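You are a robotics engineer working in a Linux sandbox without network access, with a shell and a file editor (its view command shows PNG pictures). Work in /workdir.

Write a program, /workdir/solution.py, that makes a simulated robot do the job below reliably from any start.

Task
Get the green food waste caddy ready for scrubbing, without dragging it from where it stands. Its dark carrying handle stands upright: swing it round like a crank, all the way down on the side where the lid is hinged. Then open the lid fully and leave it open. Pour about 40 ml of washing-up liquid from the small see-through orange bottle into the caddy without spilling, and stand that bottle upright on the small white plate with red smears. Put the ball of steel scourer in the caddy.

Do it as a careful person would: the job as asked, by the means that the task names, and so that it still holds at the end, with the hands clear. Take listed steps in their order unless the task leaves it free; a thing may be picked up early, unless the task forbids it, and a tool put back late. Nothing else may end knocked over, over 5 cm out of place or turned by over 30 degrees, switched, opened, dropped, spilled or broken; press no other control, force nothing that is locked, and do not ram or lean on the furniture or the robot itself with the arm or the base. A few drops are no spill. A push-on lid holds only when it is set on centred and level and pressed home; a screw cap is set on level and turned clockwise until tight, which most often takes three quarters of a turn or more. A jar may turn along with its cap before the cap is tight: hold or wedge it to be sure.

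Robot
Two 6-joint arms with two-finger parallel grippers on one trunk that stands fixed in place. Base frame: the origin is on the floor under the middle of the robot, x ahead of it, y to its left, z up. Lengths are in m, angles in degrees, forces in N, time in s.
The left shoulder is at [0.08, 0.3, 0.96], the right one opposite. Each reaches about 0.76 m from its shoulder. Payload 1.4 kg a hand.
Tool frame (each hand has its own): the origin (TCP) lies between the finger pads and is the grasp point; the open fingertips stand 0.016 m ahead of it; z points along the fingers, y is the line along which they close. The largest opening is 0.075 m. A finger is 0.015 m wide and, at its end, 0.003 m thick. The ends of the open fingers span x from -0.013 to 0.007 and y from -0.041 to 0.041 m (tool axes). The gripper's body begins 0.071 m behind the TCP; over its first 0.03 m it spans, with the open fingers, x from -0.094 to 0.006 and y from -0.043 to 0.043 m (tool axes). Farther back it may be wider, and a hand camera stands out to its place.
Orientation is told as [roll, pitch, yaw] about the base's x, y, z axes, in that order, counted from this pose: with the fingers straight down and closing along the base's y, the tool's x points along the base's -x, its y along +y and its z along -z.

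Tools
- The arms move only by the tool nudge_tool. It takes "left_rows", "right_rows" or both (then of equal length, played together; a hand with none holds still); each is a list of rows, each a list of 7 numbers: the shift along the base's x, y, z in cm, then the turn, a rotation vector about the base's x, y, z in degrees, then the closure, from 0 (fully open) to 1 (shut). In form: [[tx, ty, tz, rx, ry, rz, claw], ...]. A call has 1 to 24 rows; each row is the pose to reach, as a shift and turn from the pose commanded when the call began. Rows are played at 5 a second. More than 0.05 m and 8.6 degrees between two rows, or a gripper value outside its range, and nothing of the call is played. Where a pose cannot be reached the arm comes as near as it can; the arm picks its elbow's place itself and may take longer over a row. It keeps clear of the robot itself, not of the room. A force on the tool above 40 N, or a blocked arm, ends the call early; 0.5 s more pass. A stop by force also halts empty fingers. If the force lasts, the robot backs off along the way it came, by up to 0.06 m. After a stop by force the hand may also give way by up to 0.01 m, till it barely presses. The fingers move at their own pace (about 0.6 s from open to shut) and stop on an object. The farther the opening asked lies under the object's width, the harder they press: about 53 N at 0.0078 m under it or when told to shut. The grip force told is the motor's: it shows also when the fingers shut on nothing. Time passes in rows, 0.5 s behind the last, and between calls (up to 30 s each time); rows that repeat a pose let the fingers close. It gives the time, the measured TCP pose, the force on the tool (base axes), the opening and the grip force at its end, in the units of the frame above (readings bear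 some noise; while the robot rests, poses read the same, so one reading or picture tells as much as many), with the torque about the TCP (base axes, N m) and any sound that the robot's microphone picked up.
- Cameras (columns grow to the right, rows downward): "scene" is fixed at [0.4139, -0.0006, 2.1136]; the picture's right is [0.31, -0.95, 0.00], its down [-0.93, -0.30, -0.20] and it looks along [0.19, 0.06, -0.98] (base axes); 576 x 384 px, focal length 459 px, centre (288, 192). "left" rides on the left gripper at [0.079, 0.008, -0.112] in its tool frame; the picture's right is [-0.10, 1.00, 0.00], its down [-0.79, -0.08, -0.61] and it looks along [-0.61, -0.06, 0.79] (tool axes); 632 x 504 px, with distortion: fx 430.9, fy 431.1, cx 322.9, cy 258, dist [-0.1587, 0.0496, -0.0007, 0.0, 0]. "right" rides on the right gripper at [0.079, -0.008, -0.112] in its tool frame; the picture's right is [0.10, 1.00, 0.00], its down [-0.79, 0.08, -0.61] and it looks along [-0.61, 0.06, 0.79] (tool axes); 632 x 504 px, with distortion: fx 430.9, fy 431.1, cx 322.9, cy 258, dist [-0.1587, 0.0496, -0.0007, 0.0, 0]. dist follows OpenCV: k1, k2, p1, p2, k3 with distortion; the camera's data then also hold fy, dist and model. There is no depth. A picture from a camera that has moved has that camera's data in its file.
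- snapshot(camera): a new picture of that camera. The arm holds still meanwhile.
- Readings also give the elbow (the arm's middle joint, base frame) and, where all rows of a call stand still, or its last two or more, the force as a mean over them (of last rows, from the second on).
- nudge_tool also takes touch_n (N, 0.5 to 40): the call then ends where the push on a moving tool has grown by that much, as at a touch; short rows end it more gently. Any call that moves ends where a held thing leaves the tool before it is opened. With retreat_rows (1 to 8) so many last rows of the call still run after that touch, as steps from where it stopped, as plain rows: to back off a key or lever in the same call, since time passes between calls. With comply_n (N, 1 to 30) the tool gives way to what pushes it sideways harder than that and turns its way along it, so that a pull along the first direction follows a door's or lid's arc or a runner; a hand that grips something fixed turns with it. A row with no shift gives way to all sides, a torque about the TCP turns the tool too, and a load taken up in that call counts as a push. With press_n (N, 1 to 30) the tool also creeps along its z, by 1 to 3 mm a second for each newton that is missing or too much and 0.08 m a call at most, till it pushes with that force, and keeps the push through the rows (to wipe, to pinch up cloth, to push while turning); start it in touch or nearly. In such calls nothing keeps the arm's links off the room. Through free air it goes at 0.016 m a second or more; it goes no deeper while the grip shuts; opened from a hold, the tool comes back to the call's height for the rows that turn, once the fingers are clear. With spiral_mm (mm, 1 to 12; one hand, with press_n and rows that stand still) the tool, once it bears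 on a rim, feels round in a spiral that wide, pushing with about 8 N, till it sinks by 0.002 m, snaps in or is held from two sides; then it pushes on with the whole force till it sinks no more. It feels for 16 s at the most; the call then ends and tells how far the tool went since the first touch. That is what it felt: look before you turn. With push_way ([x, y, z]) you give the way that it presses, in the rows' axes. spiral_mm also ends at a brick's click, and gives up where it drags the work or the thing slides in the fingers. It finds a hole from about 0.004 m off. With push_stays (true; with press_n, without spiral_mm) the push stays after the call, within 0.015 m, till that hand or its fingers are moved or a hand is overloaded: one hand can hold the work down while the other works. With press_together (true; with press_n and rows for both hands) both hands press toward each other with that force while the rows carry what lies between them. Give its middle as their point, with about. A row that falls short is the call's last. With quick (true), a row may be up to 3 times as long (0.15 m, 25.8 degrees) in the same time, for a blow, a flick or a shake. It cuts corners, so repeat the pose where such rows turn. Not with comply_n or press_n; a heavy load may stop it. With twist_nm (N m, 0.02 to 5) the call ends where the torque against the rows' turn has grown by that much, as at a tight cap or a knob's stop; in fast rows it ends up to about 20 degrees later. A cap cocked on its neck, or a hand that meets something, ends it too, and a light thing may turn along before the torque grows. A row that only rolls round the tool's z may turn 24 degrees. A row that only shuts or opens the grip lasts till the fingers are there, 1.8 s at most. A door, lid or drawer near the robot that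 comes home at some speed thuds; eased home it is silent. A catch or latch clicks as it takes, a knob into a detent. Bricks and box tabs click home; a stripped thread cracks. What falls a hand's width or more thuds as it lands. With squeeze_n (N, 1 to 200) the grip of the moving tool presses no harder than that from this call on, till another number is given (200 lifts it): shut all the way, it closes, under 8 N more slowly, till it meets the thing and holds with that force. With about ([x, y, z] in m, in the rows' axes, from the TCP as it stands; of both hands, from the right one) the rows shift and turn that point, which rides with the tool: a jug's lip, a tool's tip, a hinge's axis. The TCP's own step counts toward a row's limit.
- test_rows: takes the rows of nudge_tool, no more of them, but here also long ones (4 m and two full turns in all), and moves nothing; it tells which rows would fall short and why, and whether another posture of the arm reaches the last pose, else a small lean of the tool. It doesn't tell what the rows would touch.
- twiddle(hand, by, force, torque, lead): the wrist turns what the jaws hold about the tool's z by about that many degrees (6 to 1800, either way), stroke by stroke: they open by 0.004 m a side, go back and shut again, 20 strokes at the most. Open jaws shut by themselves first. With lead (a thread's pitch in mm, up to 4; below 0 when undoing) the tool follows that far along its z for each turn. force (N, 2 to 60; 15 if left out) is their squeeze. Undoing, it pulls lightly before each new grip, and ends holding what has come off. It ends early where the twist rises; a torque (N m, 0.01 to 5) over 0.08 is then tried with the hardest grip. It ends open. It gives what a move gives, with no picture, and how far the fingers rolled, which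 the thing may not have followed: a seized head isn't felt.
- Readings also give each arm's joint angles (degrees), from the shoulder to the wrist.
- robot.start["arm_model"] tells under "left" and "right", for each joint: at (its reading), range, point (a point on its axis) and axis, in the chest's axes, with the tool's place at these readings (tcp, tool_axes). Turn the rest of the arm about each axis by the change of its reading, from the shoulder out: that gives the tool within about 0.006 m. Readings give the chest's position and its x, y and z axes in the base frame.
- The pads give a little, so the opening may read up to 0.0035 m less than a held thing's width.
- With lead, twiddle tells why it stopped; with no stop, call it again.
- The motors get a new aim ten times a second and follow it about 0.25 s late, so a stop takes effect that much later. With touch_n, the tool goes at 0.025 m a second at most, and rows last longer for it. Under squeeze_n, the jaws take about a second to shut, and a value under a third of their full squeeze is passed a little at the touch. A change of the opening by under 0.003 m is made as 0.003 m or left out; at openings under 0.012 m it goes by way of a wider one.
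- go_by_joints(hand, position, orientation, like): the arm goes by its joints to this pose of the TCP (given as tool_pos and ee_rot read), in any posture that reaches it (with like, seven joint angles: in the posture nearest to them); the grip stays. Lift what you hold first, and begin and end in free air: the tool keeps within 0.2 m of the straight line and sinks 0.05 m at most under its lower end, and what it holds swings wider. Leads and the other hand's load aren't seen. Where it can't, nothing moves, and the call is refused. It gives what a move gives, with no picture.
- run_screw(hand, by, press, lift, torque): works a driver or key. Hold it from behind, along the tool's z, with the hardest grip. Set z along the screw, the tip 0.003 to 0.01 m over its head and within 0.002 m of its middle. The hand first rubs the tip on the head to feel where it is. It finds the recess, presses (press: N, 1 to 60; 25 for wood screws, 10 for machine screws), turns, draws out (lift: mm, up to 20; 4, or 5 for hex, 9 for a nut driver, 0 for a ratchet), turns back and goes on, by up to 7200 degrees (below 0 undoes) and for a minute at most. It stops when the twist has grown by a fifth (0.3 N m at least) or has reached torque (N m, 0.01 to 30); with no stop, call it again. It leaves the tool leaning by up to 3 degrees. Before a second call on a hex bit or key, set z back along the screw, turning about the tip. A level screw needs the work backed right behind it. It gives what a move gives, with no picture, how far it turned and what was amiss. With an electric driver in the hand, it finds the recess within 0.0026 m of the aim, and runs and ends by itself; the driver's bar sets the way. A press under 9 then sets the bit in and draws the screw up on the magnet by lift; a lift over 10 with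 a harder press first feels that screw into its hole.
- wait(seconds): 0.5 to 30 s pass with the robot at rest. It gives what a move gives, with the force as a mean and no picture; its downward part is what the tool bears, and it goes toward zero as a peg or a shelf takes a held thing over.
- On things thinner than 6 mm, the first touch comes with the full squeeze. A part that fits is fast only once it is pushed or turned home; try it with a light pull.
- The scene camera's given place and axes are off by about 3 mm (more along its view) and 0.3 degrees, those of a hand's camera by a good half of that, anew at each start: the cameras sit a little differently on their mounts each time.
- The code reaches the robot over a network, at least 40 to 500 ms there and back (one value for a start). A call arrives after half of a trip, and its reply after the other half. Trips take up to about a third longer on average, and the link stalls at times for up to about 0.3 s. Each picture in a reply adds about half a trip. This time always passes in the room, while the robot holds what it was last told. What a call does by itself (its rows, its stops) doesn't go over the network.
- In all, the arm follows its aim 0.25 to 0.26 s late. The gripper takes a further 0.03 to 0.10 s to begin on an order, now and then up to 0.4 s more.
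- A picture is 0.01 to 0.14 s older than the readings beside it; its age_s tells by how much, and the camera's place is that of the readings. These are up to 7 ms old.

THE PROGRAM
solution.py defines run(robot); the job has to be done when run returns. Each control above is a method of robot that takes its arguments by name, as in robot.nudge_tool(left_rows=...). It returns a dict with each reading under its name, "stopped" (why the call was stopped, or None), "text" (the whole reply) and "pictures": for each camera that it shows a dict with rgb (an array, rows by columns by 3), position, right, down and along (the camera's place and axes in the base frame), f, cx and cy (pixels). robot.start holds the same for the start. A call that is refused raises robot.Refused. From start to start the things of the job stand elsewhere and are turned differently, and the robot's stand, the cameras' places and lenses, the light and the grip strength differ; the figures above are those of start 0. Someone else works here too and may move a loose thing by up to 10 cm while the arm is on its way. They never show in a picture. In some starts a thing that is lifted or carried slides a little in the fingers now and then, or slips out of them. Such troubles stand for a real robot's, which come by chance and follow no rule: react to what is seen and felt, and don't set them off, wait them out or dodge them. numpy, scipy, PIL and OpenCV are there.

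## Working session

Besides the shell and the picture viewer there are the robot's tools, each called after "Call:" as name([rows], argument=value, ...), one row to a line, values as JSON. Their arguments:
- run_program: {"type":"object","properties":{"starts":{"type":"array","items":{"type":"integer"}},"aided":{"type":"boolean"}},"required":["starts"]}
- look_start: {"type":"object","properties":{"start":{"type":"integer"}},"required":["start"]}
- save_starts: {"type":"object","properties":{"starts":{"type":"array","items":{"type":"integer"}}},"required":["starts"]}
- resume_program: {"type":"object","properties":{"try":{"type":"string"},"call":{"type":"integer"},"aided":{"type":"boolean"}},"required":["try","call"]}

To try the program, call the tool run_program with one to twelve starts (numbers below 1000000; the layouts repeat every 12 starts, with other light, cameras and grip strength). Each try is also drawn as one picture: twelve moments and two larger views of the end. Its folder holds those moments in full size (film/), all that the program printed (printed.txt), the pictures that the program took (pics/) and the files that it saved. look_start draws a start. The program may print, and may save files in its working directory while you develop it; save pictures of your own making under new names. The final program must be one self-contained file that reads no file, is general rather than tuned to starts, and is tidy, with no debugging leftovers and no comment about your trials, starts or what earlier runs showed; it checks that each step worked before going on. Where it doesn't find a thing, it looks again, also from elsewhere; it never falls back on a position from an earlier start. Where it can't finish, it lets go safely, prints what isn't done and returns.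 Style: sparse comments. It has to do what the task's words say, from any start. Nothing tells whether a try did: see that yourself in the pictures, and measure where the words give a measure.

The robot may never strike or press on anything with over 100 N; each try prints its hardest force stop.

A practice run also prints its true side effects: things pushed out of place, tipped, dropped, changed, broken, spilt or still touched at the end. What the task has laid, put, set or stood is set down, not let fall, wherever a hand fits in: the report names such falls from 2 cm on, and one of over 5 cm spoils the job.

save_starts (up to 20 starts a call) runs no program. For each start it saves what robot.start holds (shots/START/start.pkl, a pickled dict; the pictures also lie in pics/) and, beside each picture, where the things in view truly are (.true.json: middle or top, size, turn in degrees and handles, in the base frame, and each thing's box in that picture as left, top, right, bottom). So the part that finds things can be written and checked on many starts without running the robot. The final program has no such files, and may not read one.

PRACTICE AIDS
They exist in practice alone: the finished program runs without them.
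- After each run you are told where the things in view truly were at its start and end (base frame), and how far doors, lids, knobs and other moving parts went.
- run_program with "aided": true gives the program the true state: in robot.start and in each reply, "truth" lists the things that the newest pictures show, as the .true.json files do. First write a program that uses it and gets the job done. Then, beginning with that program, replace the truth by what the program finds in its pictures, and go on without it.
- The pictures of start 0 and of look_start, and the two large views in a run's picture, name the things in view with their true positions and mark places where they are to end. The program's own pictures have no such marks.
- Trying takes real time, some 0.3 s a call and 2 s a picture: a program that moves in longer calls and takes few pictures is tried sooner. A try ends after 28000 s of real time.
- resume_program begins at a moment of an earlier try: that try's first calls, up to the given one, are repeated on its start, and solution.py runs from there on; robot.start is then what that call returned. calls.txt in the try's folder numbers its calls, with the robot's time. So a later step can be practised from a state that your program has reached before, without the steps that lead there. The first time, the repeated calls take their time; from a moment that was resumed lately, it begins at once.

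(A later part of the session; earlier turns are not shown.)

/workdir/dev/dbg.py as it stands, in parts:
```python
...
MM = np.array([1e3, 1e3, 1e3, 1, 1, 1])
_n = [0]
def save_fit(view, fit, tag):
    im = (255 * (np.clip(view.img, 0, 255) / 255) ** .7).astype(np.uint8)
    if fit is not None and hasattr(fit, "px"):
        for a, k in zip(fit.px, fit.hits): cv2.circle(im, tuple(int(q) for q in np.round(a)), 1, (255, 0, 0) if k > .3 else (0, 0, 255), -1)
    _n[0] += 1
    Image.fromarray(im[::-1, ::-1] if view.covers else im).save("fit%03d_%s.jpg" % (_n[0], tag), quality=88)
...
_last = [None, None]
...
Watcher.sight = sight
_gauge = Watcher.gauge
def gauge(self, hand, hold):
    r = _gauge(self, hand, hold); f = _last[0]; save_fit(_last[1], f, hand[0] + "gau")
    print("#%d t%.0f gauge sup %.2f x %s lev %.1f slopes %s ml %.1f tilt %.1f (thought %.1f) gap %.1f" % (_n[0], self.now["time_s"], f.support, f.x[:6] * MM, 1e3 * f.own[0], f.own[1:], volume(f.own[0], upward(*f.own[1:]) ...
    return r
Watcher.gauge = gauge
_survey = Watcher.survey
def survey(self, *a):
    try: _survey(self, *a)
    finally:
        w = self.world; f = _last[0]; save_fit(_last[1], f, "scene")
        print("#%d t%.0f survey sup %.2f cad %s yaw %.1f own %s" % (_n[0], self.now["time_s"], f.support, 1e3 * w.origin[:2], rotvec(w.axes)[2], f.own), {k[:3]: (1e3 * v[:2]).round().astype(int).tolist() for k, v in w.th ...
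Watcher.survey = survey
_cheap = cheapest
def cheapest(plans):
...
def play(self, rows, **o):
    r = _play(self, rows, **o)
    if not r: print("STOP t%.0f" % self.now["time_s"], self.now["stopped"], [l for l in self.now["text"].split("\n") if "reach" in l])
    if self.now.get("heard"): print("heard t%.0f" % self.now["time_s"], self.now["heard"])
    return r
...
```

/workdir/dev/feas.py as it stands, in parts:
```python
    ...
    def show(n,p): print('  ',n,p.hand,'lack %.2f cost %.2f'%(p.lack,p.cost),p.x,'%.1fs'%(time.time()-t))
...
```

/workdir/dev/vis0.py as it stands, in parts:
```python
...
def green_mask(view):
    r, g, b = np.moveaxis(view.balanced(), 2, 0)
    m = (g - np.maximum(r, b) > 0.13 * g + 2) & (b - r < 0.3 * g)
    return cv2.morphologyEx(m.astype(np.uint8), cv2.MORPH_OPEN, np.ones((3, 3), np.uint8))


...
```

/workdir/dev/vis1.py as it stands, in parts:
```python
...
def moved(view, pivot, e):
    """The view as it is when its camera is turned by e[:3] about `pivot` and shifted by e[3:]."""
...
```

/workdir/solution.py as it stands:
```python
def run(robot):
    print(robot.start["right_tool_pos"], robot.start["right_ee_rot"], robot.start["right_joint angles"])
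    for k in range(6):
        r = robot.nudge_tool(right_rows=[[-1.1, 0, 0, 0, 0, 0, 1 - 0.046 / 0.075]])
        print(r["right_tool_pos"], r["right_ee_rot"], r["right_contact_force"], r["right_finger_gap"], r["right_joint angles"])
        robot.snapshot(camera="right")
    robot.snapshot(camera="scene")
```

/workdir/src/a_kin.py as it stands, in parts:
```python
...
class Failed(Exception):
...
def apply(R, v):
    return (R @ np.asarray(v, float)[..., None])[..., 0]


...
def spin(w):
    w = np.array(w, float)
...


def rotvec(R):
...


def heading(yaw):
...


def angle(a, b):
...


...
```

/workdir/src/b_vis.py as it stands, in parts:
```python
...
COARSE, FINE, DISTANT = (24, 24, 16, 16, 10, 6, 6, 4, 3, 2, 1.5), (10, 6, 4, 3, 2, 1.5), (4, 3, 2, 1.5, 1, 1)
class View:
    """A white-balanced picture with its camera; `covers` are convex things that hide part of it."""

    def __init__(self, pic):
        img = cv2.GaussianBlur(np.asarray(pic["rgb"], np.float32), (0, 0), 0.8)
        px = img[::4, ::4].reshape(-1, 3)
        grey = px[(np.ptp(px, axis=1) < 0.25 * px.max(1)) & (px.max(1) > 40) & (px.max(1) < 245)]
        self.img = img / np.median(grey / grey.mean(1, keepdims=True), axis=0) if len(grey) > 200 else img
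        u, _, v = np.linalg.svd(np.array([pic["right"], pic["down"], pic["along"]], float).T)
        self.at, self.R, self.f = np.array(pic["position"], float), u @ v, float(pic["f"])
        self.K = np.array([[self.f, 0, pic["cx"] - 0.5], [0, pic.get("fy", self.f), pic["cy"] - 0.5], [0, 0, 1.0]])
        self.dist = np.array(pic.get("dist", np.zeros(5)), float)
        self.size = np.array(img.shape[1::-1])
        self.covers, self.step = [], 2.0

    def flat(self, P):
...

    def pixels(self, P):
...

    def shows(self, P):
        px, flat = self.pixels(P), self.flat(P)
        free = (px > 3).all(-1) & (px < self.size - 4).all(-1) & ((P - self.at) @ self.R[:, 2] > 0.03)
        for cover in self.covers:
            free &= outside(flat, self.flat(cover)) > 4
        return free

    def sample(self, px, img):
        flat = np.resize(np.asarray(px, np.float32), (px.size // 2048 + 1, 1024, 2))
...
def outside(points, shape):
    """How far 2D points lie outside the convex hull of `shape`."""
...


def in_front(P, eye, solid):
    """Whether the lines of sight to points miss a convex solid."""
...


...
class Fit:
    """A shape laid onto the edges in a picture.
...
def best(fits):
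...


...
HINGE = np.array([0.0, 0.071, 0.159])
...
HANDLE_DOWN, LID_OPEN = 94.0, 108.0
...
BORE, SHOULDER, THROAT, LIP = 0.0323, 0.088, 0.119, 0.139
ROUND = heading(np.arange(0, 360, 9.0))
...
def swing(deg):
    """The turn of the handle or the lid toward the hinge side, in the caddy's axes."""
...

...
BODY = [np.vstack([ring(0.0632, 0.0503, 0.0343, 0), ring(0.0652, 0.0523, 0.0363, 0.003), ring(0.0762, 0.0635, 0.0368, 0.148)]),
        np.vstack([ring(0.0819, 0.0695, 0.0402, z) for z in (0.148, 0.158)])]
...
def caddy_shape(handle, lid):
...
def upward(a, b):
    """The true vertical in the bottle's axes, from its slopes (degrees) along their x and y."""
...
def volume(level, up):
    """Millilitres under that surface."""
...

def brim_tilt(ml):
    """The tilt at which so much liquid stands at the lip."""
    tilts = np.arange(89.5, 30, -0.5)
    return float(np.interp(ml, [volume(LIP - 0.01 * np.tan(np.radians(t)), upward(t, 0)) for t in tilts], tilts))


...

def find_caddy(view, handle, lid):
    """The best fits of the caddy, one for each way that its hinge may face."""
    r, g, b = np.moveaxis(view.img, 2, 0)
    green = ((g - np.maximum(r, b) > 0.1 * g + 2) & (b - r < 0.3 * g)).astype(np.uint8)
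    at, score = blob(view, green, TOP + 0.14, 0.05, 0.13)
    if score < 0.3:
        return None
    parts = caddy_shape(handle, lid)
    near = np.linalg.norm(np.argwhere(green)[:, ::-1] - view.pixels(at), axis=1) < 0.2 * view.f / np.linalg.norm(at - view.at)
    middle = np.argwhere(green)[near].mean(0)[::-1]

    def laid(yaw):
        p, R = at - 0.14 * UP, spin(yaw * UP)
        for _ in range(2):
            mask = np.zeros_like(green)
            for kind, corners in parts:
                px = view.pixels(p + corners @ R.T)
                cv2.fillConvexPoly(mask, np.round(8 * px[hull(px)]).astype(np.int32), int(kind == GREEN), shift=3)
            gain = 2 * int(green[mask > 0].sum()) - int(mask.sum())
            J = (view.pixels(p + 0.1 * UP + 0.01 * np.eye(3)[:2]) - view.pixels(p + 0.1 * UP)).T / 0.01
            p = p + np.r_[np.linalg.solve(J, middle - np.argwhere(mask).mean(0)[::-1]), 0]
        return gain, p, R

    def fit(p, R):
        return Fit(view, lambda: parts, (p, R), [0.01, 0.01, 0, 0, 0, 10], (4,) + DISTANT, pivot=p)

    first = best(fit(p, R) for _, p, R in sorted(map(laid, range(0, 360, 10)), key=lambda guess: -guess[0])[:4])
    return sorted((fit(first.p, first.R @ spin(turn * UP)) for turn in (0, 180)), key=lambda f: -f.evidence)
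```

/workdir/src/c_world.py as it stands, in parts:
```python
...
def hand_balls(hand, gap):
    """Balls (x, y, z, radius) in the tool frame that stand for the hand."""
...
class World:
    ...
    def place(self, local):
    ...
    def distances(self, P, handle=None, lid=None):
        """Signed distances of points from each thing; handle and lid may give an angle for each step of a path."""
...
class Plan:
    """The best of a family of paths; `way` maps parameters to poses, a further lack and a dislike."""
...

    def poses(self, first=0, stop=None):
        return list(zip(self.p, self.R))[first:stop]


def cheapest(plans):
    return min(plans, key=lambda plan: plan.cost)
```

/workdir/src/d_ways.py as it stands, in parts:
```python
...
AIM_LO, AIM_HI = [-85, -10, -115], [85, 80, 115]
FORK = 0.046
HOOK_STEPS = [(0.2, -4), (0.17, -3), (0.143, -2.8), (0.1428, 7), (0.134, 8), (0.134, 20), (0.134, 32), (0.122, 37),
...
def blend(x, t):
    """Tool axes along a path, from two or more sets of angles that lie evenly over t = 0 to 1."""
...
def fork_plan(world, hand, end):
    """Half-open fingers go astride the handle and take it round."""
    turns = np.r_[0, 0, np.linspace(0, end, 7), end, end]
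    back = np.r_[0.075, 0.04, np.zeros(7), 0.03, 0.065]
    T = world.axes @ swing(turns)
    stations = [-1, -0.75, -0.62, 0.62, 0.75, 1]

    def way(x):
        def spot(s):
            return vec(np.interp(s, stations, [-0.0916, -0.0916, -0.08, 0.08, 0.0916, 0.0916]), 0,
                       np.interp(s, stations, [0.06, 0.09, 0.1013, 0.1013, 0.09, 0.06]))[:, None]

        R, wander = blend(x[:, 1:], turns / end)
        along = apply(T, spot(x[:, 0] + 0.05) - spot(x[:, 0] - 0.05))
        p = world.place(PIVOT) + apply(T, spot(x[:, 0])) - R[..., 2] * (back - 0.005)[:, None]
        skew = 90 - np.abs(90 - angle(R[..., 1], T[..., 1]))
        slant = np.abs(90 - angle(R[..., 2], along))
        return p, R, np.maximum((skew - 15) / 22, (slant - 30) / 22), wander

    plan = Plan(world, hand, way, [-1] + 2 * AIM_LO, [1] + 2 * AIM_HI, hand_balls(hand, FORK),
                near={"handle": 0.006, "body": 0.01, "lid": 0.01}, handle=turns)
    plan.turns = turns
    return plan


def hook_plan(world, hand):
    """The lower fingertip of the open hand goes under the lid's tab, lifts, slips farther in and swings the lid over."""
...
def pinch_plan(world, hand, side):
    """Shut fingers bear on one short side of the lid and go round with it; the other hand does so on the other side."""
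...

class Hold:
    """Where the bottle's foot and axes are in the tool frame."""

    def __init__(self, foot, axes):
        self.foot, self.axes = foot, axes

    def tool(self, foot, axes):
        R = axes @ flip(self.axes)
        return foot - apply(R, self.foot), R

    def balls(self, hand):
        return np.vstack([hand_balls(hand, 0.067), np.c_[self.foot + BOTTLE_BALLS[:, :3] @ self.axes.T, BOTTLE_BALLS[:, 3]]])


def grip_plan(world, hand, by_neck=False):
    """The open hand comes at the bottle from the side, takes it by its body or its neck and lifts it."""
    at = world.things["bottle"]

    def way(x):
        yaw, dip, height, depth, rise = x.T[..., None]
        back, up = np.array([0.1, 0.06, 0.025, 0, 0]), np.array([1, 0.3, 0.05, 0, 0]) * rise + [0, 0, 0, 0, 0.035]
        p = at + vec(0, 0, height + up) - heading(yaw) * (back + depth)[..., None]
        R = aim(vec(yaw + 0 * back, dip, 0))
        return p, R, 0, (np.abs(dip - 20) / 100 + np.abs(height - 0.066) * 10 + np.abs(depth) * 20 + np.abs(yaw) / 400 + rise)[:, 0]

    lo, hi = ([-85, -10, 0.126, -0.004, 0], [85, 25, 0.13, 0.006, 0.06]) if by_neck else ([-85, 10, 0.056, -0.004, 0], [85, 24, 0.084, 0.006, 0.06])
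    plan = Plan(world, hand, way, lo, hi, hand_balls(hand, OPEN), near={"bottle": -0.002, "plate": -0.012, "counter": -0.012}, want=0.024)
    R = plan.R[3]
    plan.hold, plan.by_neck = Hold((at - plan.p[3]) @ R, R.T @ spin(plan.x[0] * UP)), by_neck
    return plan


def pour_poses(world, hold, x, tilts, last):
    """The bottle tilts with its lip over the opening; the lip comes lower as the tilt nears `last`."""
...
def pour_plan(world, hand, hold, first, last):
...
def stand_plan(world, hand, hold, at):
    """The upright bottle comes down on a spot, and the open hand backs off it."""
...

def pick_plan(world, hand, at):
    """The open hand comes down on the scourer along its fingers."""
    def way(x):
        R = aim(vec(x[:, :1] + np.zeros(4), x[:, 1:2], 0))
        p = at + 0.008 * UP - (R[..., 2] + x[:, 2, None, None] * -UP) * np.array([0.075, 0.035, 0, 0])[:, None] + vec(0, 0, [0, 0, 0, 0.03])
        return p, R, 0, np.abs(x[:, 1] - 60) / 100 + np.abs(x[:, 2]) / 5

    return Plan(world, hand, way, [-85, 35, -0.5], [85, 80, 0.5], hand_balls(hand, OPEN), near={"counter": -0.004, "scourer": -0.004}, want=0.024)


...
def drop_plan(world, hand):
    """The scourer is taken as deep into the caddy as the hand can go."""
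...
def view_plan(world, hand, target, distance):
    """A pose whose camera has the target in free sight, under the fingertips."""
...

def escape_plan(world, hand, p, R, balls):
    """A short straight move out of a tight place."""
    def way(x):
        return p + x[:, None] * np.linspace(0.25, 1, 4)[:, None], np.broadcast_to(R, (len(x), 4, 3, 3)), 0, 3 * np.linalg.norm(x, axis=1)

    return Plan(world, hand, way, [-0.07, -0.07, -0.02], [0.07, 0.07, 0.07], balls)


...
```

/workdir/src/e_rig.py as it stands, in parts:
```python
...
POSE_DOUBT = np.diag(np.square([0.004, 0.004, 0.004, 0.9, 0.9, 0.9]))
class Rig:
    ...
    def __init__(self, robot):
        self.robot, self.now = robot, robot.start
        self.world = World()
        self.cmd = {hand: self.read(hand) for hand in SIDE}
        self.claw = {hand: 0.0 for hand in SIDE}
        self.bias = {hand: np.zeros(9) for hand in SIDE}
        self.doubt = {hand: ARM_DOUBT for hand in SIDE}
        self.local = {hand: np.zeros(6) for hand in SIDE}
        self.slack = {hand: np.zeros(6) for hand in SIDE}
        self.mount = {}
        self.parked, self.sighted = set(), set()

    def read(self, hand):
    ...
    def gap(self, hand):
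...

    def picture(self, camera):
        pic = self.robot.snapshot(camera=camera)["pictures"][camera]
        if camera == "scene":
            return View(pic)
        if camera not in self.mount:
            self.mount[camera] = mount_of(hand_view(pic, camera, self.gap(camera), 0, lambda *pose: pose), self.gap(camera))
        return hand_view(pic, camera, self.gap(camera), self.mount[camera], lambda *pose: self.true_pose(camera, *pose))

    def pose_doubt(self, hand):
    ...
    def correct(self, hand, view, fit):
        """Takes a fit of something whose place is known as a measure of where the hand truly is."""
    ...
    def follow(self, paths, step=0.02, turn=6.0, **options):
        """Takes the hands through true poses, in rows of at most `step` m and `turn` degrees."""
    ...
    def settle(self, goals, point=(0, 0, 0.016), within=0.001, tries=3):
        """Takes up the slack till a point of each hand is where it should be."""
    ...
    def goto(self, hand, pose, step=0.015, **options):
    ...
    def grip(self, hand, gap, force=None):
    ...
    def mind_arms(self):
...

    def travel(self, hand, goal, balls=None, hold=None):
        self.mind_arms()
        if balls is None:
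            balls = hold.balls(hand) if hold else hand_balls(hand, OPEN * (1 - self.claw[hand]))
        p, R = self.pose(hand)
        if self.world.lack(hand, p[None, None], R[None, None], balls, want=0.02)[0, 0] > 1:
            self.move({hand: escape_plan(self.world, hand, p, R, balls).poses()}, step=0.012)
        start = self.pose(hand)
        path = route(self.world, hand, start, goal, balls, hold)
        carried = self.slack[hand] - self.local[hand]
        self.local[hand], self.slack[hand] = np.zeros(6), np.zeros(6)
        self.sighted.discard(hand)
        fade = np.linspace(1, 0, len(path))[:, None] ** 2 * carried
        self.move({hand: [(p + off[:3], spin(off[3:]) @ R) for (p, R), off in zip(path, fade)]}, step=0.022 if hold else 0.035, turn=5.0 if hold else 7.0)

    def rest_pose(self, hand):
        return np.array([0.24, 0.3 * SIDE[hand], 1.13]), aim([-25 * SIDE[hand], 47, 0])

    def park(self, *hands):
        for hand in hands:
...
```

View /workdir/m.png

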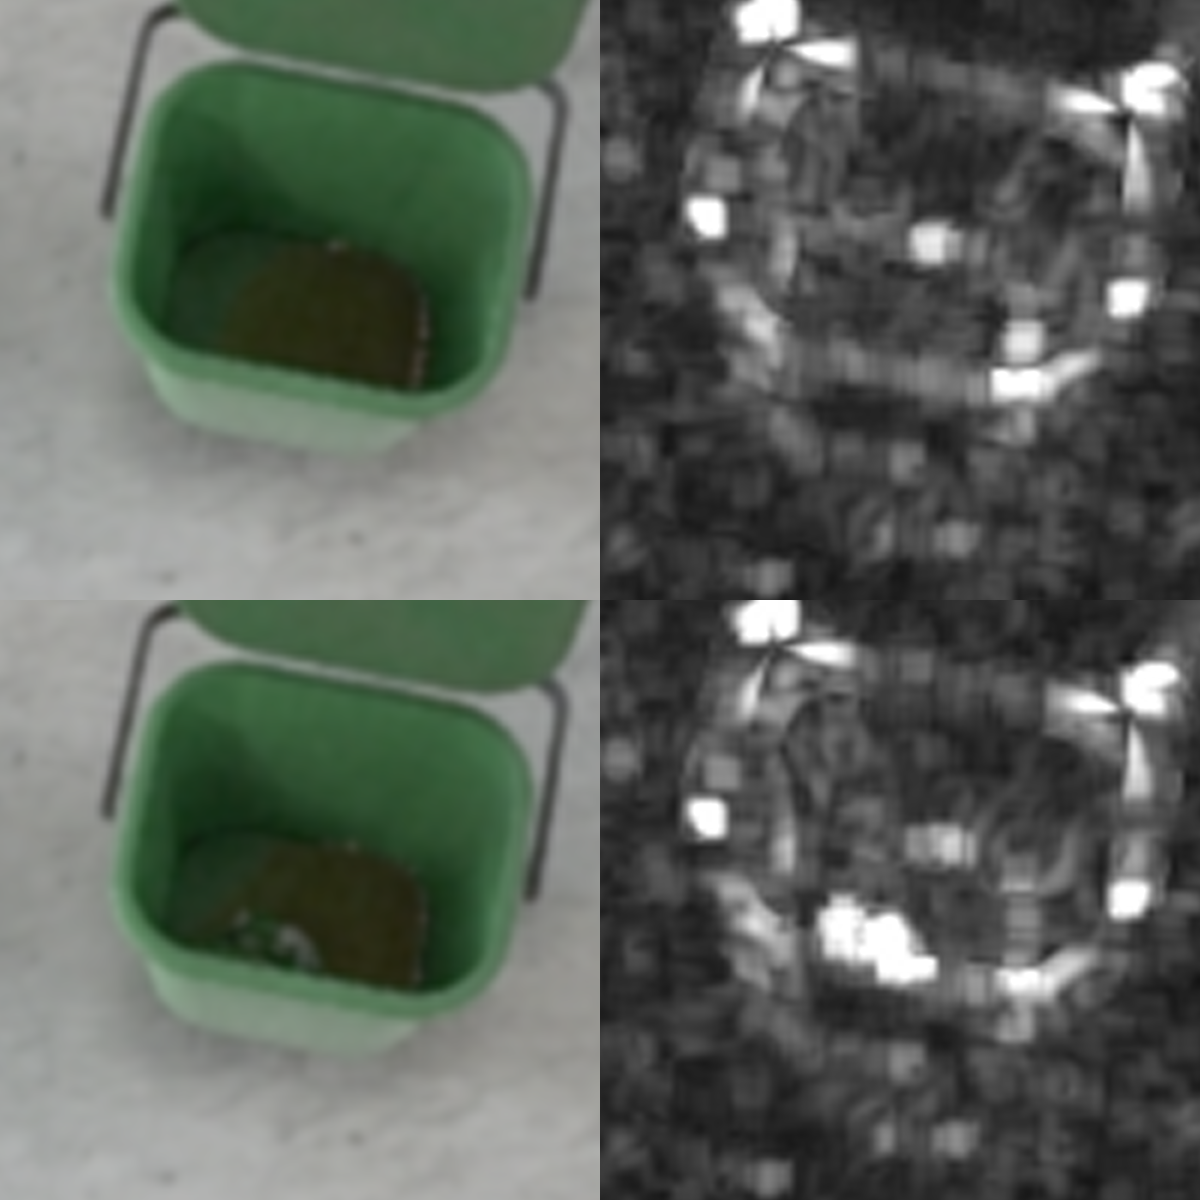

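```bash
cd /workdir && cp -r src src_015 && python3 - <<'EOF'
import re
def sub(f, a, b, n=1):
    s=open(f).read(); assert s.count(a)>=1, (f,a); open(f,'w').write(s.replace(a,b) if n==0 else s.replace(a,b,n))
f='src/b_vis.py'
sub(f,'''    """A white-balanced picture with its camera; `covers` are convex things that hide part of it."""''',
      '''    """A white-balanced picture with its camera; `covers` are convex things right before the lens, `solids` farther ones."""''')
sub(f,'self.covers, self.step = [], 2.0','self.covers, self.solids, self.step = [], [], 2.0')
sub(f,'''            free &= outside(flat, self.flat(cover)) > 4
''','''            free &= outside(flat, self.flat(cover)) > 4
        for solid in self.solids:
            free &= in_front(P, self.at, solid)
''')
sub(f,'''def brim_tilt(ml):
    """The tilt at which so much liquid stands at the lip."""
    tilts = np.arange(89.5, 30, -0.5)
    return float(np.interp(ml, [volume(LIP - 0.01 * np.tan(np.radians(t)), upward(t, 0)) for t in tilts], tilts))
''','''BRIM = np.array([(volume(LIP - 0.01 * np.tan(np.radians(t)), upward(t, 0)), t) for t in np.arange(89.5, 30, -0.5)]).T


def brim_tilt(ml):
    """The tilt at which so much liquid stands at the lip."""
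    return np.interp(ml, *BRIM)


def outflow(ml, tilt, seconds):
    """Millilitres that run out over the lip, as over a weir."""
    left = ml
    for _ in range(60):
        left = left - seconds / 60 * 0.035 * np.maximum(tilt - brim_tilt(left), 0) ** 2.3
    return ml - left
''')
sub(f,'''def find_caddy(view, handle, lid):
    """The best fits of the caddy, one for each way that its hinge may face."""
    r, g, b = np.moveaxis(view.img, 2, 0)
    green = ((g - np.maximum(r, b) > 0.1 * g + 2) & (b - r < 0.3 * g)).astype(np.uint8)
''','''def green_mask(view, least=0.1):
    r, g, b = np.moveaxis(view.img, 2, 0)
    return ((g - np.maximum(r, b) > least * (g + 20)) & (b - r < 0.3 * g)).astype(np.uint8)


def find_caddy(view, handle, lid):
    """The best fits of the caddy, one for each way that its hinge may face."""
    green = green_mask(view)
''')

f='src/d_ways.py'
sub(f,'FORK = 0.046','FORK = 0.05')
sub(f,'''    turns = np.r_[0, 0, np.linspace(0, end, 7), end, end]
''','''    turns = np.interp(np.arange(11), [2, 8], [world.handle, end])
''')
sub(f,'blend(x[:, 1:], turns / end)','blend(x[:, 1:], (np.arange(11) - 2) / 6)')
sub(f,'''class Hold:
    """Where the bottle's foot and axes are in the tool frame."""

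    def __init__(self, foot, axes):
        self.foot, self.axes = foot, axes
''','''def push_plan(world, hand):
    """Shut fingertips push a lid over that stands part open."""
    radius, lift = np.array([(0.19, world.lid - 25), (0.125, world.lid - 18), (0.125, world.lid), (0.125, world.lid / 2 + 50),
                             (0.125, 100), (0.135, 85), (0.18, 72)]).T
    spots = world.place(HINGE + apply(swing(lift), vec(0, -radius, 0)))

    def way(x):
        R, wander = blend(x[:, 1:], np.linspace(-0.5, 1.5, len(lift)))
        return spots + x[:, :1, None] * world.axes[:, 0] - 0.016 * R[..., 2], R, 0, wander + 3 * np.abs(x[:, 0])

    return Plan(world, hand, way, [-0.05] + 2 * AIM_LO, [0.05] + 2 * AIM_HI, hand_balls(hand, 0),
                near={"lid": -0.004}, lid=np.maximum.accumulate(np.maximum(lift, world.lid)))


class Hold:
    """Where the bottle's foot and axes are in the tool frame."""

    def __init__(self, foot, axes):
        self.foot, self.axes = foot, axes
        self.by_neck = -foot @ axes[:, 2] > 0.11
''')
sub(f,'''def grip_plan(world, hand, by_neck=False):''','''USUAL_HOLD = Hold(-0.066 * UP @ aim([0, 20, 0]), aim([0, 20, 0]).T)


def grip_plan(world, hand, by_neck=False):''')
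sub(f,'''    plan.hold, plan.by_neck = Hold((at - plan.p[3]) @ R, R.T @ spin(plan.x[0] * UP)), by_neck''','''    plan.hold = Hold((at - plan.p[3]) @ R, R.T @ spin(plan.x[0] * UP))''')
sub(f,'''def pick_plan(world, hand, at):''','''def free_spot(world, holds, near):
    """A place on the counter, among the things on it, that each (hand, hold) can get at."""
    known = np.array([world.origin, near] + [at for name, at in world.things.items() if name != "canister"])
    spots = vec(*np.meshgrid(*(np.linspace(lo, hi, 18) for lo, hi in zip(known.min(0)[:2], known.max(0)[:2]))), TOP).reshape(-1, 3)
    spots = spots[np.min([d for name, d in world.distances(spots + 0.01 * UP).items() if name != "counter"], 0) > 0.046]
    yaw, back = np.arange(-80.0, 81, 8)[:, None], np.array([0, 0.05, 0.1])
    worst = np.zeros(len(spots))
    for hand, hold in holds:
        p, R = hold.tool(spots[:, None, None] - heading(yaw) * back[:, None] + np.outer(back ** 2, 3 * UP), spin(vec(0, 0, yaw + 0 * back)))
        R = np.broadcast_to(R, p.shape + (3,))
        lack = world.lack(hand, p.reshape(-1, 3, 3), R.reshape(-1, 3, 3, 3), hand_balls(hand, OPEN), {"plate": -0.012, "counter": -0.012})
        worst = np.maximum(worst, lack.max(1).reshape(len(spots), -1).min(1))
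    if not (worst < 1).any():
        raise Failed("there is no free spot for the bottle")
    return spots[np.argmin(worst + np.linalg.norm(spots - near, axis=1))]


def pick_plan(world, hand, at):''')
sub(f,'''def escape_plan(world, hand, p, R, balls):
    """A short straight move out of a tight place."""
    def way(x):
        return p + x[:, None] * np.linspace(0.25, 1, 4)[:, None], np.broadcast_to(R, (len(x), 4, 3, 3)), 0, 3 * np.linalg.norm(x, axis=1)
''','''def escape_plan(world, hand, p, R, balls, liked=0.0):
    """A short straight move out of a tight place."""
    def way(x):
        return p + x[:, None] * np.linspace(0.25, 1, 4)[:, None], np.broadcast_to(R, (len(x), 4, 3, 3)), 0, 6 * np.linalg.norm(x - liked, axis=1)
''')
sub(f,'''    return Plan(world, hand, way, [-0.07, -0.07, -0.02], [0.07, 0.07, 0.07], balls)''','''    return Plan(world, hand, way, [-0.07, -0.07, -0.02], [0.07, 0.07, 0.07], balls)''')

f='src/c_world.py'
sub(f,'''    def poses(self, first=0, stop=None):
        return list(zip(self.p, self.R))[first:stop]
''','''    def poses(self):
        return list(zip(self.p, self.R))
''')
sub(f,'''    return min(plans, key=lambda plan: plan.cost)
''','''    return min(plans, key=lambda plan: plan.cost)


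def usable(plan, purpose):
    if plan.lack > 1.2:
        raise Failed("there is no room to " + purpose)
    return plan
''')

f='src/e_rig.py'
sub(f,'''        self.mount = {}
''','''        self.mount, self.holds = {}, {}
''')
sub(f,'''    def picture(self, camera):''','''    def grasps(self, hand):
        return self.claw[hand] == 1 and self.gap(hand) > 0.012

    def balls(self, hand):
        if hand in self.holds:
            return self.holds[hand].balls(hand)
        return (scourer_balls if self.grasps(hand) else hand_balls)(hand, self.gap(hand))

    def wait(self, seconds):
        self.now = self.robot.wait(seconds=float(np.clip(seconds, 0.5, 30)))

    def picture(self, camera):''')
sub(f,'''    def travel(self, hand, goal, balls=None, hold=None):
        self.mind_arms()
        if balls is None:
            balls = hold.balls(hand) if hold else hand_balls(hand, OPEN * (1 - self.claw[hand]))
''','''    def travel(self, hand, goal):
        self.mind_arms()
        balls, hold = self.balls(hand), self.holds.get(hand)
''')
sub(f,'''    def rest_pose(self, hand):
''','''    def rest_pose(self, hand):
        if hand in self.holds:
            return self.holds[hand].tool(np.array([0.38, 0.42 * SIDE[hand], 1.05]), spin(15 * SIDE[hand] * UP))
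''')
EOF
cat > src/f_eye.py <<'EOF'


# ---------------------------------------------------------------- keeping track of things

FINDERS = {"plate": find_plate, "bottle": find_bottle, "scourer": find_scourer, "canister": find_canister}
STATES = [(0, 0), (22, 0), (-22, 0), (-HANDLE_DOWN, 0), (HANDLE_DOWN, 0), (HANDLE_DOWN, 72), (HANDLE_DOWN, 90), (HANDLE_DOWN, LID_OPEN)]
PLATE_WELL = 0.007 * UP


class Watcher(Rig):
    def sight(self, hand, shape, pose, own=(), spread=()):
        """Lays a shape onto a picture of the hand's camera and corrects the hand's pose by it; None if it isn't there."""
        view = self.picture(hand)
        if hand in self.holds:
            hold, (p, R) = self.holds[hand], view.tool
            view.covers.append(p + (hold.foot + np.vstack([ROUND * 0.036, ROUND * 0.036 + 0.12 * UP]) @ hold.axes.T) @ R.T)
        fresh = hand not in self.sighted
        doubt = block_diag(self.pose_doubt(hand) if fresh else POSE_DOUBT, np.diag(np.square(spread) + 1e-14))
        fit = None
        for sigmas in ((COARSE, (48, 36) + COARSE, FINE) if fresh else (FINE, COARSE)):
            fit = best(filter(None, [fit, Fit(view, shape, pose, doubt, sigmas, own, view.tool[0])]))
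            if fit.support > 0.62:
                break
        if fit.support > 0.42 and fit.hits.sum() > 20 and fit.surprise < 7:
            self.correct(hand, view, fit)
            return fit

    def sight_caddy(self, hand, handle=1.0, lid=0.0, needed=True):
        """`handle` and `lid` are how far each may be off its supposed angle."""
        world = self.world
        fit = self.sight(hand, caddy_shape, (world.origin, world.axes), (world.handle, world.lid), (handle, lid))
        if needed and not fit:
            raise Failed("the caddy is not where it was")
        return fit

    def sight_bottle(self, hand, needed=True):
        fit = self.sight(hand, bottle_shape, (self.world.things["bottle"], np.eye(3)), [0.07], [0.02])
        if needed and not fit:
            raise Failed("the bottle is not where it was")
        return fit

    def check_caddy(self):
        """An arm only hides green: if there is any where the last survey saw none, the caddy has moved."""
        scene = self.picture("scene")
        fresh = np.argwhere(green_mask(scene, 0.16) > self.was_green)[:, ::-1]
        far = 0.24 * scene.f / np.linalg.norm(self.world.origin - scene.at)
        if (np.linalg.norm(fresh - scene.pixels(self.world.origin + 0.15 * UP), axis=1) < far).sum() > 40:
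            raise Failed("the caddy is not where it was")

    def lookouts(self, target):
        """Pictures of a place from the free hands, first from where they rest, then from nearer."""
        hands = [hand for hand in SIDE if not self.grasps(hand)]
        for hand in hands:
            self.park(hand)
            yield self.picture(hand)
        for hand in hands:
            plan = view_plan(self.world, hand, target, 0.3)
            if plan.lack < 1:
                self.travel(hand, plan.poses()[0])
                view = self.picture(hand)
                self.park(hand)
                yield view

    def locate_caddy(self, scene):
        world = self.world

        def state(p, R):
            return best(Fit(scene, caddy_shape, (p, R), [0.005, 0.005, 0, 0, 0, 2, 6, 6], DISTANT, own, p) for own in STATES)

        fit = None if world.origin is None else state(world.origin, world.axes)
        if not fit or fit.support < 0.6:
            ways = find_caddy(scene, world.handle, world.lid)
            for view in () if ways else self.lookouts(np.array([0.58, 0.03, TOP + 0.1])):
                ways = find_caddy(view, world.handle, world.lid)
                if ways:
                    break
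            if not ways:
                raise Failed("the caddy is not to be seen")
            margin = ways[0].evidence - ways[1].evidence
            if world.origin is None:
                world.origin, world.axes = ways[0].p, ways[0].R
            for view in self.lookouts(ways[0].p + 0.15 * UP) if margin < 7 else ():
                a, b = (Fit(view, lambda: caddy_shape(world.handle, world.lid), (way.p, way.R), [0.012] * 3 + [3] * 3, (36,) + COARSE, pivot=view.tool[0]) for way in ways)
                margin += (a.evidence - b.evidence) / 2 * (max(a.support, b.support) > 0.5)
                if abs(margin) > 7:
                    break
            way = ways[int(margin < 0)]
            fit = best(filter(None, [fit, state(way.p, way.R)]))
        if np.linalg.norm(fit.p - world.origin) > 0.002 or np.linalg.norm(rotvec(fit.R @ world.axes.T)) > 1:
            world.origin, world.axes = fit.p, fit.R
        world.handle, world.lid = np.clip(fit.own, [-HANDLE_DOWN, 0], [HANDLE_DOWN, LID_OPEN]) * (np.abs(fit.own) > 12)

    def spy(self, name, view, *where):
        """Looks for a loose thing outside the caddy and notes its place."""
        world = self.world
        view.solids = [] if world.origin is None else [world.place(np.vstack(BODY))]
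        at = FINDERS[name](view, *where)
        view.solids = []
        if at is not None:
            on_plate = name == "bottle" and np.linalg.norm(at - world.things.get("plate", 0)) < 0.08
            world.things[name] = at + on_plate * PLATE_WELL
        return at is not None

    def glance(self):
        """Notes where the scene camera shows the loose things, and which it doesn't show."""
        scene = self.picture("scene")
        self.unseen = {name for name in FINDERS if name == "bottle" and self.holds or not self.spy(name, scene)}
        return scene

    def survey(self):
        self.park(*SIDE)
        world, scene = self.world, self.glance()
        self.was_green = cv2.dilate(green_mask(scene, 0.07), np.ones((5, 5), np.uint8))
        if world.clutter is None:
            world.clutter = world.things.get("bottle")
        self.locate_caddy(scene)
        world.back = max(world.origin[0] + 0.15, -1 if world.clutter is None else world.clutter[0] + 0.1)

    def seek(self, name):
        """Whether a thing is to be seen: if the last survey missed it, the hands look for it."""
        world = self.world
        if name not in self.unseen:
            return True
        target = world.things.get(name, world.origin + [0, 0.22 if name == "scourer" else -0.25, 0])
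        return any(self.spy(name, view) for view in self.lookouts(target))

    def locate(self, name):
        if not self.seek(name):
            raise Failed("the %s is not to be seen" % name)
        return self.world.things[name]

    def gauge(self, hand):
        """Notes how the bottle sits in the hand; gives how much is in it, and how much more it tilts than it seems to."""
        hold = self.holds[hand]
        for _ in range(3):
            view = self.picture(hand)
            p, R = view.tool
            up = UP @ R @ hold.axes
            slopes = np.degrees(np.arctan(up[:2] / up[2]))
            fit = best(Fit(view, bottle_shape, (p + R @ hold.foot, R @ hold.axes), [0.005] * 3 + [4, 4, 4, 0.02, 4, 4], COARSE, [level, *slopes], p)
                       for level in (0.055, 0.08))
            if fit.support > 0.42:
                self.holds[hand], up = Hold((fit.p - p) @ R, R.T @ fit.R), upward(*fit.own[1:])
                return volume(fit.own[0], up), angle(up, UP) - angle(fit.R[:, 2], UP)
            self.wait(3)
        raise Failed("the level in the bottle is not to be seen")
EOF
cat > src/g_job.py <<'EOF'


# ---------------------------------------------------------------- the job

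DOSE, DOSE_SHORT = 40.0, 2.5
DWELL, RAMPS = 7.0, 1.3


class Job(Watcher):
    def __init__(self, robot):
        super().__init__(robot)
        self.full, self.poured = None, 0.0
        self.bottle_stands, self.scourer_in = False, False

    def swing_handle(self):
        world = self.world
        for end in (0,) if world.handle < -40 else (90, 55):
            plan = cheapest(fork_plan(world, hand, end) for hand in SIDE)
            if plan.lack < 1:
                break
        hand, poses = plan.hand, usable(plan, "swing the handle").poses()
        self.grip(hand, FORK)
        self.travel(hand, poses[0])
        for pose in poses[1:3]:
            self.sight_caddy(hand)
            self.goto(hand, pose, within=0.002)
        for k in (4, 6):
            self.move({hand: poses[k - 1:k + 1]}, step=0.012, turn=5)
            world.handle = plan.turns[k] + (10 if plan.turns[k] > 45 else -10)
            self.sight_caddy(hand, handle=10, needed=False)
            self.settle({hand: poses[k]}, within=0.003, tries=1)
        self.slack[hand][2] = max(self.slack[hand][2], 0)
        self.move({hand: poses[7:9]}, step=0.012, turn=5)
        world.handle = HANDLE_DOWN if end else 0.0
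        self.move({hand: poses[9:]}, step=0.015)

    def hook_lid(self, plan):
        world, hand, poses = self.world, plan.hand, plan.poses()
        self.grip(hand, OPEN)
        self.travel(hand, poses[0])
        self.sight_caddy(hand)
        for pose in (poses[1], (0.35 * poses[1][0] + 0.65 * poses[2][0], poses[2][1]), poses[2]):
            self.goto(hand, pose, step=0.008, point=plan.tip)
            self.sight_caddy(hand)
        self.goto(hand, poses[2], point=plan.tip)
        for first, last in ((3, 3), (4, 4), (5, 7), (8, 9), (10, 11)):
            self.move({hand: poses[first:last + 1]}, step=0.008, turn=4)
            self.settle({hand: poses[last]}, point=plan.tip, within=0.0015, tries=2)
            world.lid = plan.lid[last]
            fit = self.sight_caddy(hand, lid=6, needed=False)
            if fit and fit.own[1] < 2:
                world.lid = 0.0
                raise Failed("the finger lost the lid")
        world.lid = LID_OPEN
        self.move({hand: poses[12:]}, step=0.015)

    def pinch_lid(self, plans):
        world = self.world

        def at(k, press=0.0):
            return {plan.hand: (plan.p[k] + press * plan.inward, plan.R[k]) for plan in plans}

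        def move(steps, press=0.0, **options):
            self.move({hand: [at(k, press)[hand] for k in steps] for hand in SIDE}, **options)

        for hand, pose in at(0).items():
            self.grip(hand, 0)
            self.travel(hand, pose)
            self.sight_caddy(hand)
        for k, press in ((1, 0), (2, -0.004)):
            move([k], press, step=0.01)
            self.settle(at(k, press))
            for hand in SIDE:
                self.sight_caddy(hand)
        move([2], -0.002)
        self.settle(at(2, -0.002))
        move([2], 0.005, step=0.003)
        move([3], 0.005, step=0.005)
        world.lid = plans[0].lid[3]
        for hand in SIDE:
            self.sight_caddy(hand, lid=8, needed=False)
        move(range(4, 10), 0.005, step=0.008, turn=4)
        world.lid = LID_OPEN
        move([10, 11], step=0.008)

    def push_lid(self, plan):
        hand, poses = plan.hand, plan.poses()
        self.grip(hand, 0)
        self.travel(hand, poses[0])
        self.sight_caddy(hand, lid=3, needed=False)
        self.goto(hand, poses[1], within=0.003)
        self.move({hand: poses[2:5]}, step=0.006, turn=4)
        self.world.lid = LID_OPEN
        self.move({hand: poses[5:]}, step=0.015)

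    def open_lid(self):
        world = self.world
        if world.lid > 45:
            return self.push_lid(usable(cheapest(push_plan(world, hand) for hand in SIDE), "push the lid"))
        hook = cheapest(hook_plan(world, hand) for hand in SIDE)
        if hook.lack > 0.65:
            pinch = [pinch_plan(world, hand, SIDE[hand] * np.sign(world.axes[1, 0])) for hand in SIDE]
            if max(plan.lack for plan in pinch) < hook.lack:
                return self.pinch_lid([usable(plan, "lift the lid") for plan in pinch])
        self.hook_lid(usable(hook, "lift the lid"))

    def take_bottle(self, plan):
        world, hand, poses = self.world, plan.hand, usable(plan, "take the bottle").poses()
        self.grip(hand, OPEN)
        if plan.hold.by_neck:
            self.travel(hand, view_plan(world, hand, world.things["bottle"] + 0.06 * UP, 0.2).poses()[0])
            self.sight_bottle(hand)
        self.travel(hand, poses[0])
        for pose in poses[1:4]:
            self.sight_bottle(hand, needed=not plan.hold.by_neck)
            self.goto(hand, pose, step=0.01)
        self.grip(hand, 0, 35)
        if abs(self.gap(hand) - (0.022 if plan.hold.by_neck else 0.066)) > 0.008:
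            self.grip(hand, OPEN)
            raise Failed("the fingers missed the bottle")
        self.holds[hand], self.bottle_stands = plan.hold, False
        self.taken_from = world.things.pop("bottle")
        self.goto(hand, poses[4], step=0.008, within=0.004, tries=1)

    def stand_bottle(self, hand, at):
        """Sets the bottle down on the counter at a spot, or on the plate if none is given."""
        world, on_plate = self.world, at is None
        for _ in range(3):
            at = world.things["plate"] + PLATE_WELL if on_plate else at
            plan = usable(stand_plan(world, hand, self.holds[hand], at), "stand the bottle")
            self.travel(hand, plan.poses()[0])
            self.glance()
            if not on_plate or np.linalg.norm(world.things["plate"] + PLATE_WELL - at) < 0.012:
                break
        if not self.holds[hand].by_neck:
            self.wait(1)
            self.gauge(hand)
        p, R = self.holds[hand].tool(at, spin(plan.x[0] * UP))
        self.goto(hand, (p + 0.035 * UP, R), step=0.01, within=0.003, tries=2)
        self.goto(hand, (p + 0.012 * UP, R), step=0.01, within=0.002)
        for depth in (0.012, 0.018, 0.024, 0.03):
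            before = self.pose(hand)[0][2]
            touched = not self.follow({hand: [(p - depth * UP, R)]}, step=0.003, touch_n=5)
            height = self.pose(hand)[0][2]
            if touched and height < p[2] + 0.005 or height > before - 0.001:
                break
        self.grip(hand, OPEN)
        del self.holds[hand]
        world.things["bottle"] = at
        off = self.pose(hand)[0] - plan.p[1]
        self.move({hand: [(q + off, S) for q, S in plan.poses()[2:]]}, step=0.01)
        self.bottle_stands = bool(self.sight_bottle(hand, needed=False))

    def fetch(self, use):
        """Gives a hand that holds the bottle and is fit for a use; where it must first be set down for one, does that instead."""
        world = self.world
        if not self.holds:
            at = self.locate("bottle")
            grips = {hand: grip_plan(world, hand) for hand in SIDE}
            del world.things["bottle"]
            uses = {hand: use(hand, grips[hand].hold if grips[hand].lack < 1 else USUAL_HOLD) for hand in SIDE}
            world.things["bottle"] = at
            plan = min(grips.values(), key=lambda grip: grip.cost + uses[grip.hand].cost + 9 * (grip.lack > 1))
            self.take_bottle(plan if plan.lack < 1 else cheapest([plan] + [grip_plan(world, hand, True) for hand in SIDE]))
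        (hand, hold), = self.holds.items()
        if not hold.by_neck and use(hand, hold).lack < 1:
            return hand
        user = usable(cheapest(use(hand, USUAL_HOLD) for hand in SIDE), "use the bottle").hand
        self.stand_bottle(hand, free_spot(world, [(hand, hold), (user, USUAL_HOLD)], self.taken_from))

    def pour(self):
        world = self.world
        hand = self.fetch(lambda hand, hold: pour_plan(world, hand, hold, 48, 84))
        if not hand:
            return
        self.wait(1)
        ml, _ = self.gauge(hand)
        self.full = self.full or ml
        self.poured = self.full - ml
        first, last = brim_tilt(ml) - 28, brim_tilt(self.full - DOSE) + 4
        plan = usable(pour_plan(world, hand, self.holds[hand], first, last), "pour")

        def tilted(*tilts):
            p, R = pour_poses(world, self.holds[hand], plan.x[None], np.array(tilts, float), last)
            return list(zip(p[0], R[0]))

        self.travel(hand, tilted(first)[0])
        self.sight_caddy(hand, needed=False)
        self.goto(hand, tilted(first)[0], within=0.003, tries=2)
        self.wait(2)
        ml, lean = self.gauge(hand)
        offset, share, tilts, times = 0.0, 0.65, np.arange(50, 100, 0.1), np.arange(0, 14, 0.1)
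        for _ in range(6):
            due = DOSE - self.poured
            if due < DOSE_SHORT:
                return
            self.check_caddy()
            want = due * (share if due > 12 else 1)
            peak = min(np.interp(want, outflow(ml, tilts, DWELL), tilts) - lean - offset, last + 5)
            try:
                self.move({hand: tilted(*np.linspace(first, peak - 8, 5))}, turn=3)
                self.move({hand: tilted(peak)}, turn=1.5)
                began, tilt = self.now["time_s"], angle(self.pose(hand)[1] @ self.holds[hand].axes[:, 2], UP) + lean
                self.wait(np.interp(want, outflow(ml, tilt + offset, times) + 1e-6 * times, times) - RAMPS)
                seconds = self.now["time_s"] - began + RAMPS
            finally:
                reached = angle(self.pose(hand)[1] @ self.holds[hand].axes[:, 2], UP)
                self.follow({hand: tilted(*np.linspace(max(reached - 3, first), first, 5))}, turn=3)
            self.wait(3)
            before, (ml, lean) = ml, self.gauge(hand)
            self.poured += before - ml
            if before - ml > 4:
                offset, share = np.interp(before - ml, outflow(before, tilts, seconds), tilts) - tilt, 1.0
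            else:
                offset -= 2
            print("round: want %.1f got %.1f tilt %.1f brim %.1f s %.1f offset %.1f poured %.1f" % (want, before - ml, tilt, brim_tilt(before), seconds, offset, self.poured))

    def shelve(self):
        world = self.world
        at = self.locate("plate") + PLATE_WELL
        hand = self.fetch(lambda hand, hold: stand_plan(world, hand, hold, at))
        if hand:
            self.stand_bottle(hand, None)

    def pick_scourer(self):
        world, planned = self.world, self.locate("scourer")
        plan = usable(cheapest(pick_plan(world, hand, planned + 0.012 * UP) for hand in SIDE), "take the scourer")
        hand, poses = plan.hand, plan.poses()
        self.grip(hand, OPEN)
        self.travel(hand, poses[0])
        for p, R in poses[1:3]:
            if not self.spy("scourer", self.picture(hand), world.things["scourer"], 0.04):
                raise Failed("the scourer is not where it was")
            shift = world.things["scourer"] - planned
            self.goto(hand, (p + shift, R), within=0.002, tries=2)
        self.grip(hand, 0, 15)
        if not self.grasps(hand):
            self.grip(hand, OPEN)
            raise Failed("the fingers missed the scourer")
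        self.taken_from = world.things.pop("scourer")
        self.move({hand: [(poses[3][0] + shift, R)]})
        return hand

    def put_scourer(self):
        hand = next(filter(self.grasps, SIDE), None) or self.pick_scourer()
        poses = usable(drop_plan(self.world, hand), "reach into the caddy").poses()
        self.travel(hand, poses[0])
        self.check_caddy()
        self.sight_caddy(hand, needed=False)
        self.move({hand: poses[1:2]}, step=0.01)
        self.goto(hand, poses[2], step=0.01, within=0.003)
        if not self.grasps(hand):
            raise Failed("the scourer slipped")
        self.grip(hand, OPEN)
        self.scourer_in = True
        self.move({hand: poses[1::-1]}, step=0.012)

    def undone(self):
        """The steps that the last survey shows to be left, in their order."""
        world, things = self.world, self.world.things
        shelved = self.bottle_stands and np.linalg.norm(things.get("bottle", 9) - things.get("plate", 0)) < 0.04
        steps = [(world.handle > 85, "the handle is not down", self.swing_handle),
                 (world.lid > 100, "the lid is not open", self.open_lid),
                 (self.poured > DOSE - 2 * DOSE_SHORT, "the washing-up liquid is not poured", self.pour),
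                 (shelved, "the bottle is not on the plate", self.shelve),
                 (self.scourer_in and "scourer" in self.unseen, "the scourer is not in the caddy", self.put_scourer)]
        return [step[1:] for step in steps if not step[0]]

    def back_off(self):
        self.wait(0.5)
        self.holds = {hand: hold for hand, hold in self.holds.items() if self.grasps(hand)}
        self.glance()
        for hand in set(SIDE) - self.parked:
            self.mind_arms()
            p, R = self.pose(hand)
            liked = 0.03 * UP if self.grasps(hand) else -0.06 * R[:, 2]
            self.follow({hand: escape_plan(self.world, hand, p, R, self.balls(hand), liked).poses()}, step=0.01)

    def let_go(self):
        """Sets down what is still held, and clears the hands."""
        for hand in filter(self.grasps, SIDE):
            if hand in self.holds:
                self.stand_bottle(hand, free_spot(self.world, [(hand, self.holds[hand])], self.taken_from))
            else:
                poses = pick_plan(self.world, hand, self.taken_from + 0.014 * UP).poses()
                self.travel(hand, poses[3])
                self.goto(hand, poses[2], within=0.003)
                self.grip(hand, OPEN)
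                self.move({hand: poses[1::-1]})
        self.park(*SIDE)

    def attempt(self, action):
        try:
            action()
            return True
        except (Failed, self.robot.Refused) as trouble:
            print("Trouble:", trouble)
            try:
                self.back_off()
            except (Failed, self.robot.Refused):
                pass
            return False

    def work(self):
        self.attempt(self.rise)
        tries, sure = [], False
        for _ in range(30):
            if not sure and not self.attempt(self.survey):
                tries.append(self.survey)
            elif self.undone():
                tries.append(self.undone()[0][1])
                sure = self.attempt(tries[-1]) and tries[-1] == self.pour and bool(self.holds)
            else:
                break
            if tries.count(tries[-1]) > 4:
                break
        any(self.attempt(self.let_go) for _ in range(2))
        for what, _ in self.undone():
            print("Not done:", what)
        print("About %.0f ml poured." % self.poured)


def run(robot):
    Job(robot).work()
EOF
sed -i 's/        self.mount, self.holds = {}, {}/        self.mount, self.holds = {}, {}/' src/e_rig.py
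python3 - <<'EOF'
s=open('/workdir/dev/dbg.py').read()
a=s.index('_gauge = Watcher.gauge'); b=s.index('_survey = Watcher.survey')
s=s[:a]+'''_gauge = Watcher.gauge
def gauge(self, hand):
    try: return _gauge(self, hand)
    finally:
        f = _last[0]; save_fit(_last[1], f, hand[0] + "gau")
        print("#%d t%.0f gauge sup %.2f x %s lev %.1f ml %.1f tilt %.1f (thought %.1f) gap %.1f" % (_n[0], self.now["time_s"], f.support, f.x[:6] * MM, 1e3 * f.own[0], volume(f.own[0], upward(*f.own[1:])), angle(upward(*f.own[1:]), UP), angle(f.R[:, 2], UP), 1e3 * self.gap(hand)))
Watcher.gauge = gauge
_glance = Watcher.glance
def glance(self):
    r = _glance(self)
    print("  glance", {k[:3]: (1e3 * v[:2]).round().astype(int).tolist() for k, v in self.world.things.items() if k not in self.unseen})
    return r
Watcher.glance = glance
'''+s[b:]
s=s.replace(''', f.own), {k[:3]: (1e3 * v[:2]).round().astype(int).tolist() for k, v in w.things.items()})''',''', f.own))''')
s=s.replace('''print("STOP t%.0f" % self.now["time_s"], self.now["stopped"],''','''print("STOP t%.0f" % self.now["time_s"], (self.now["stopped"] or "")[:90],''')
s+='''
import builtins
_log = open("log.txt", "w")
_short = []
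def print(*a):
    line = " ".join(str(x) for x in a); _log.write(line + "\\n"); _log.flush()
    if line.startswith(("Trouble", "Not done", "About")): builtins.print(line)
'''
open('/workdir/dev/dbg.py','w').write(s)
EOF
cat > build.sh <<'EOF'
#!/bin/sh
cd /workdir && cat src/*.py dev/dbg.py "$@" > solution.py && python3 -m py_compile solution.py && echo built
EOF
chmod +x build.sh && ./build.sh
```

```text
built
```

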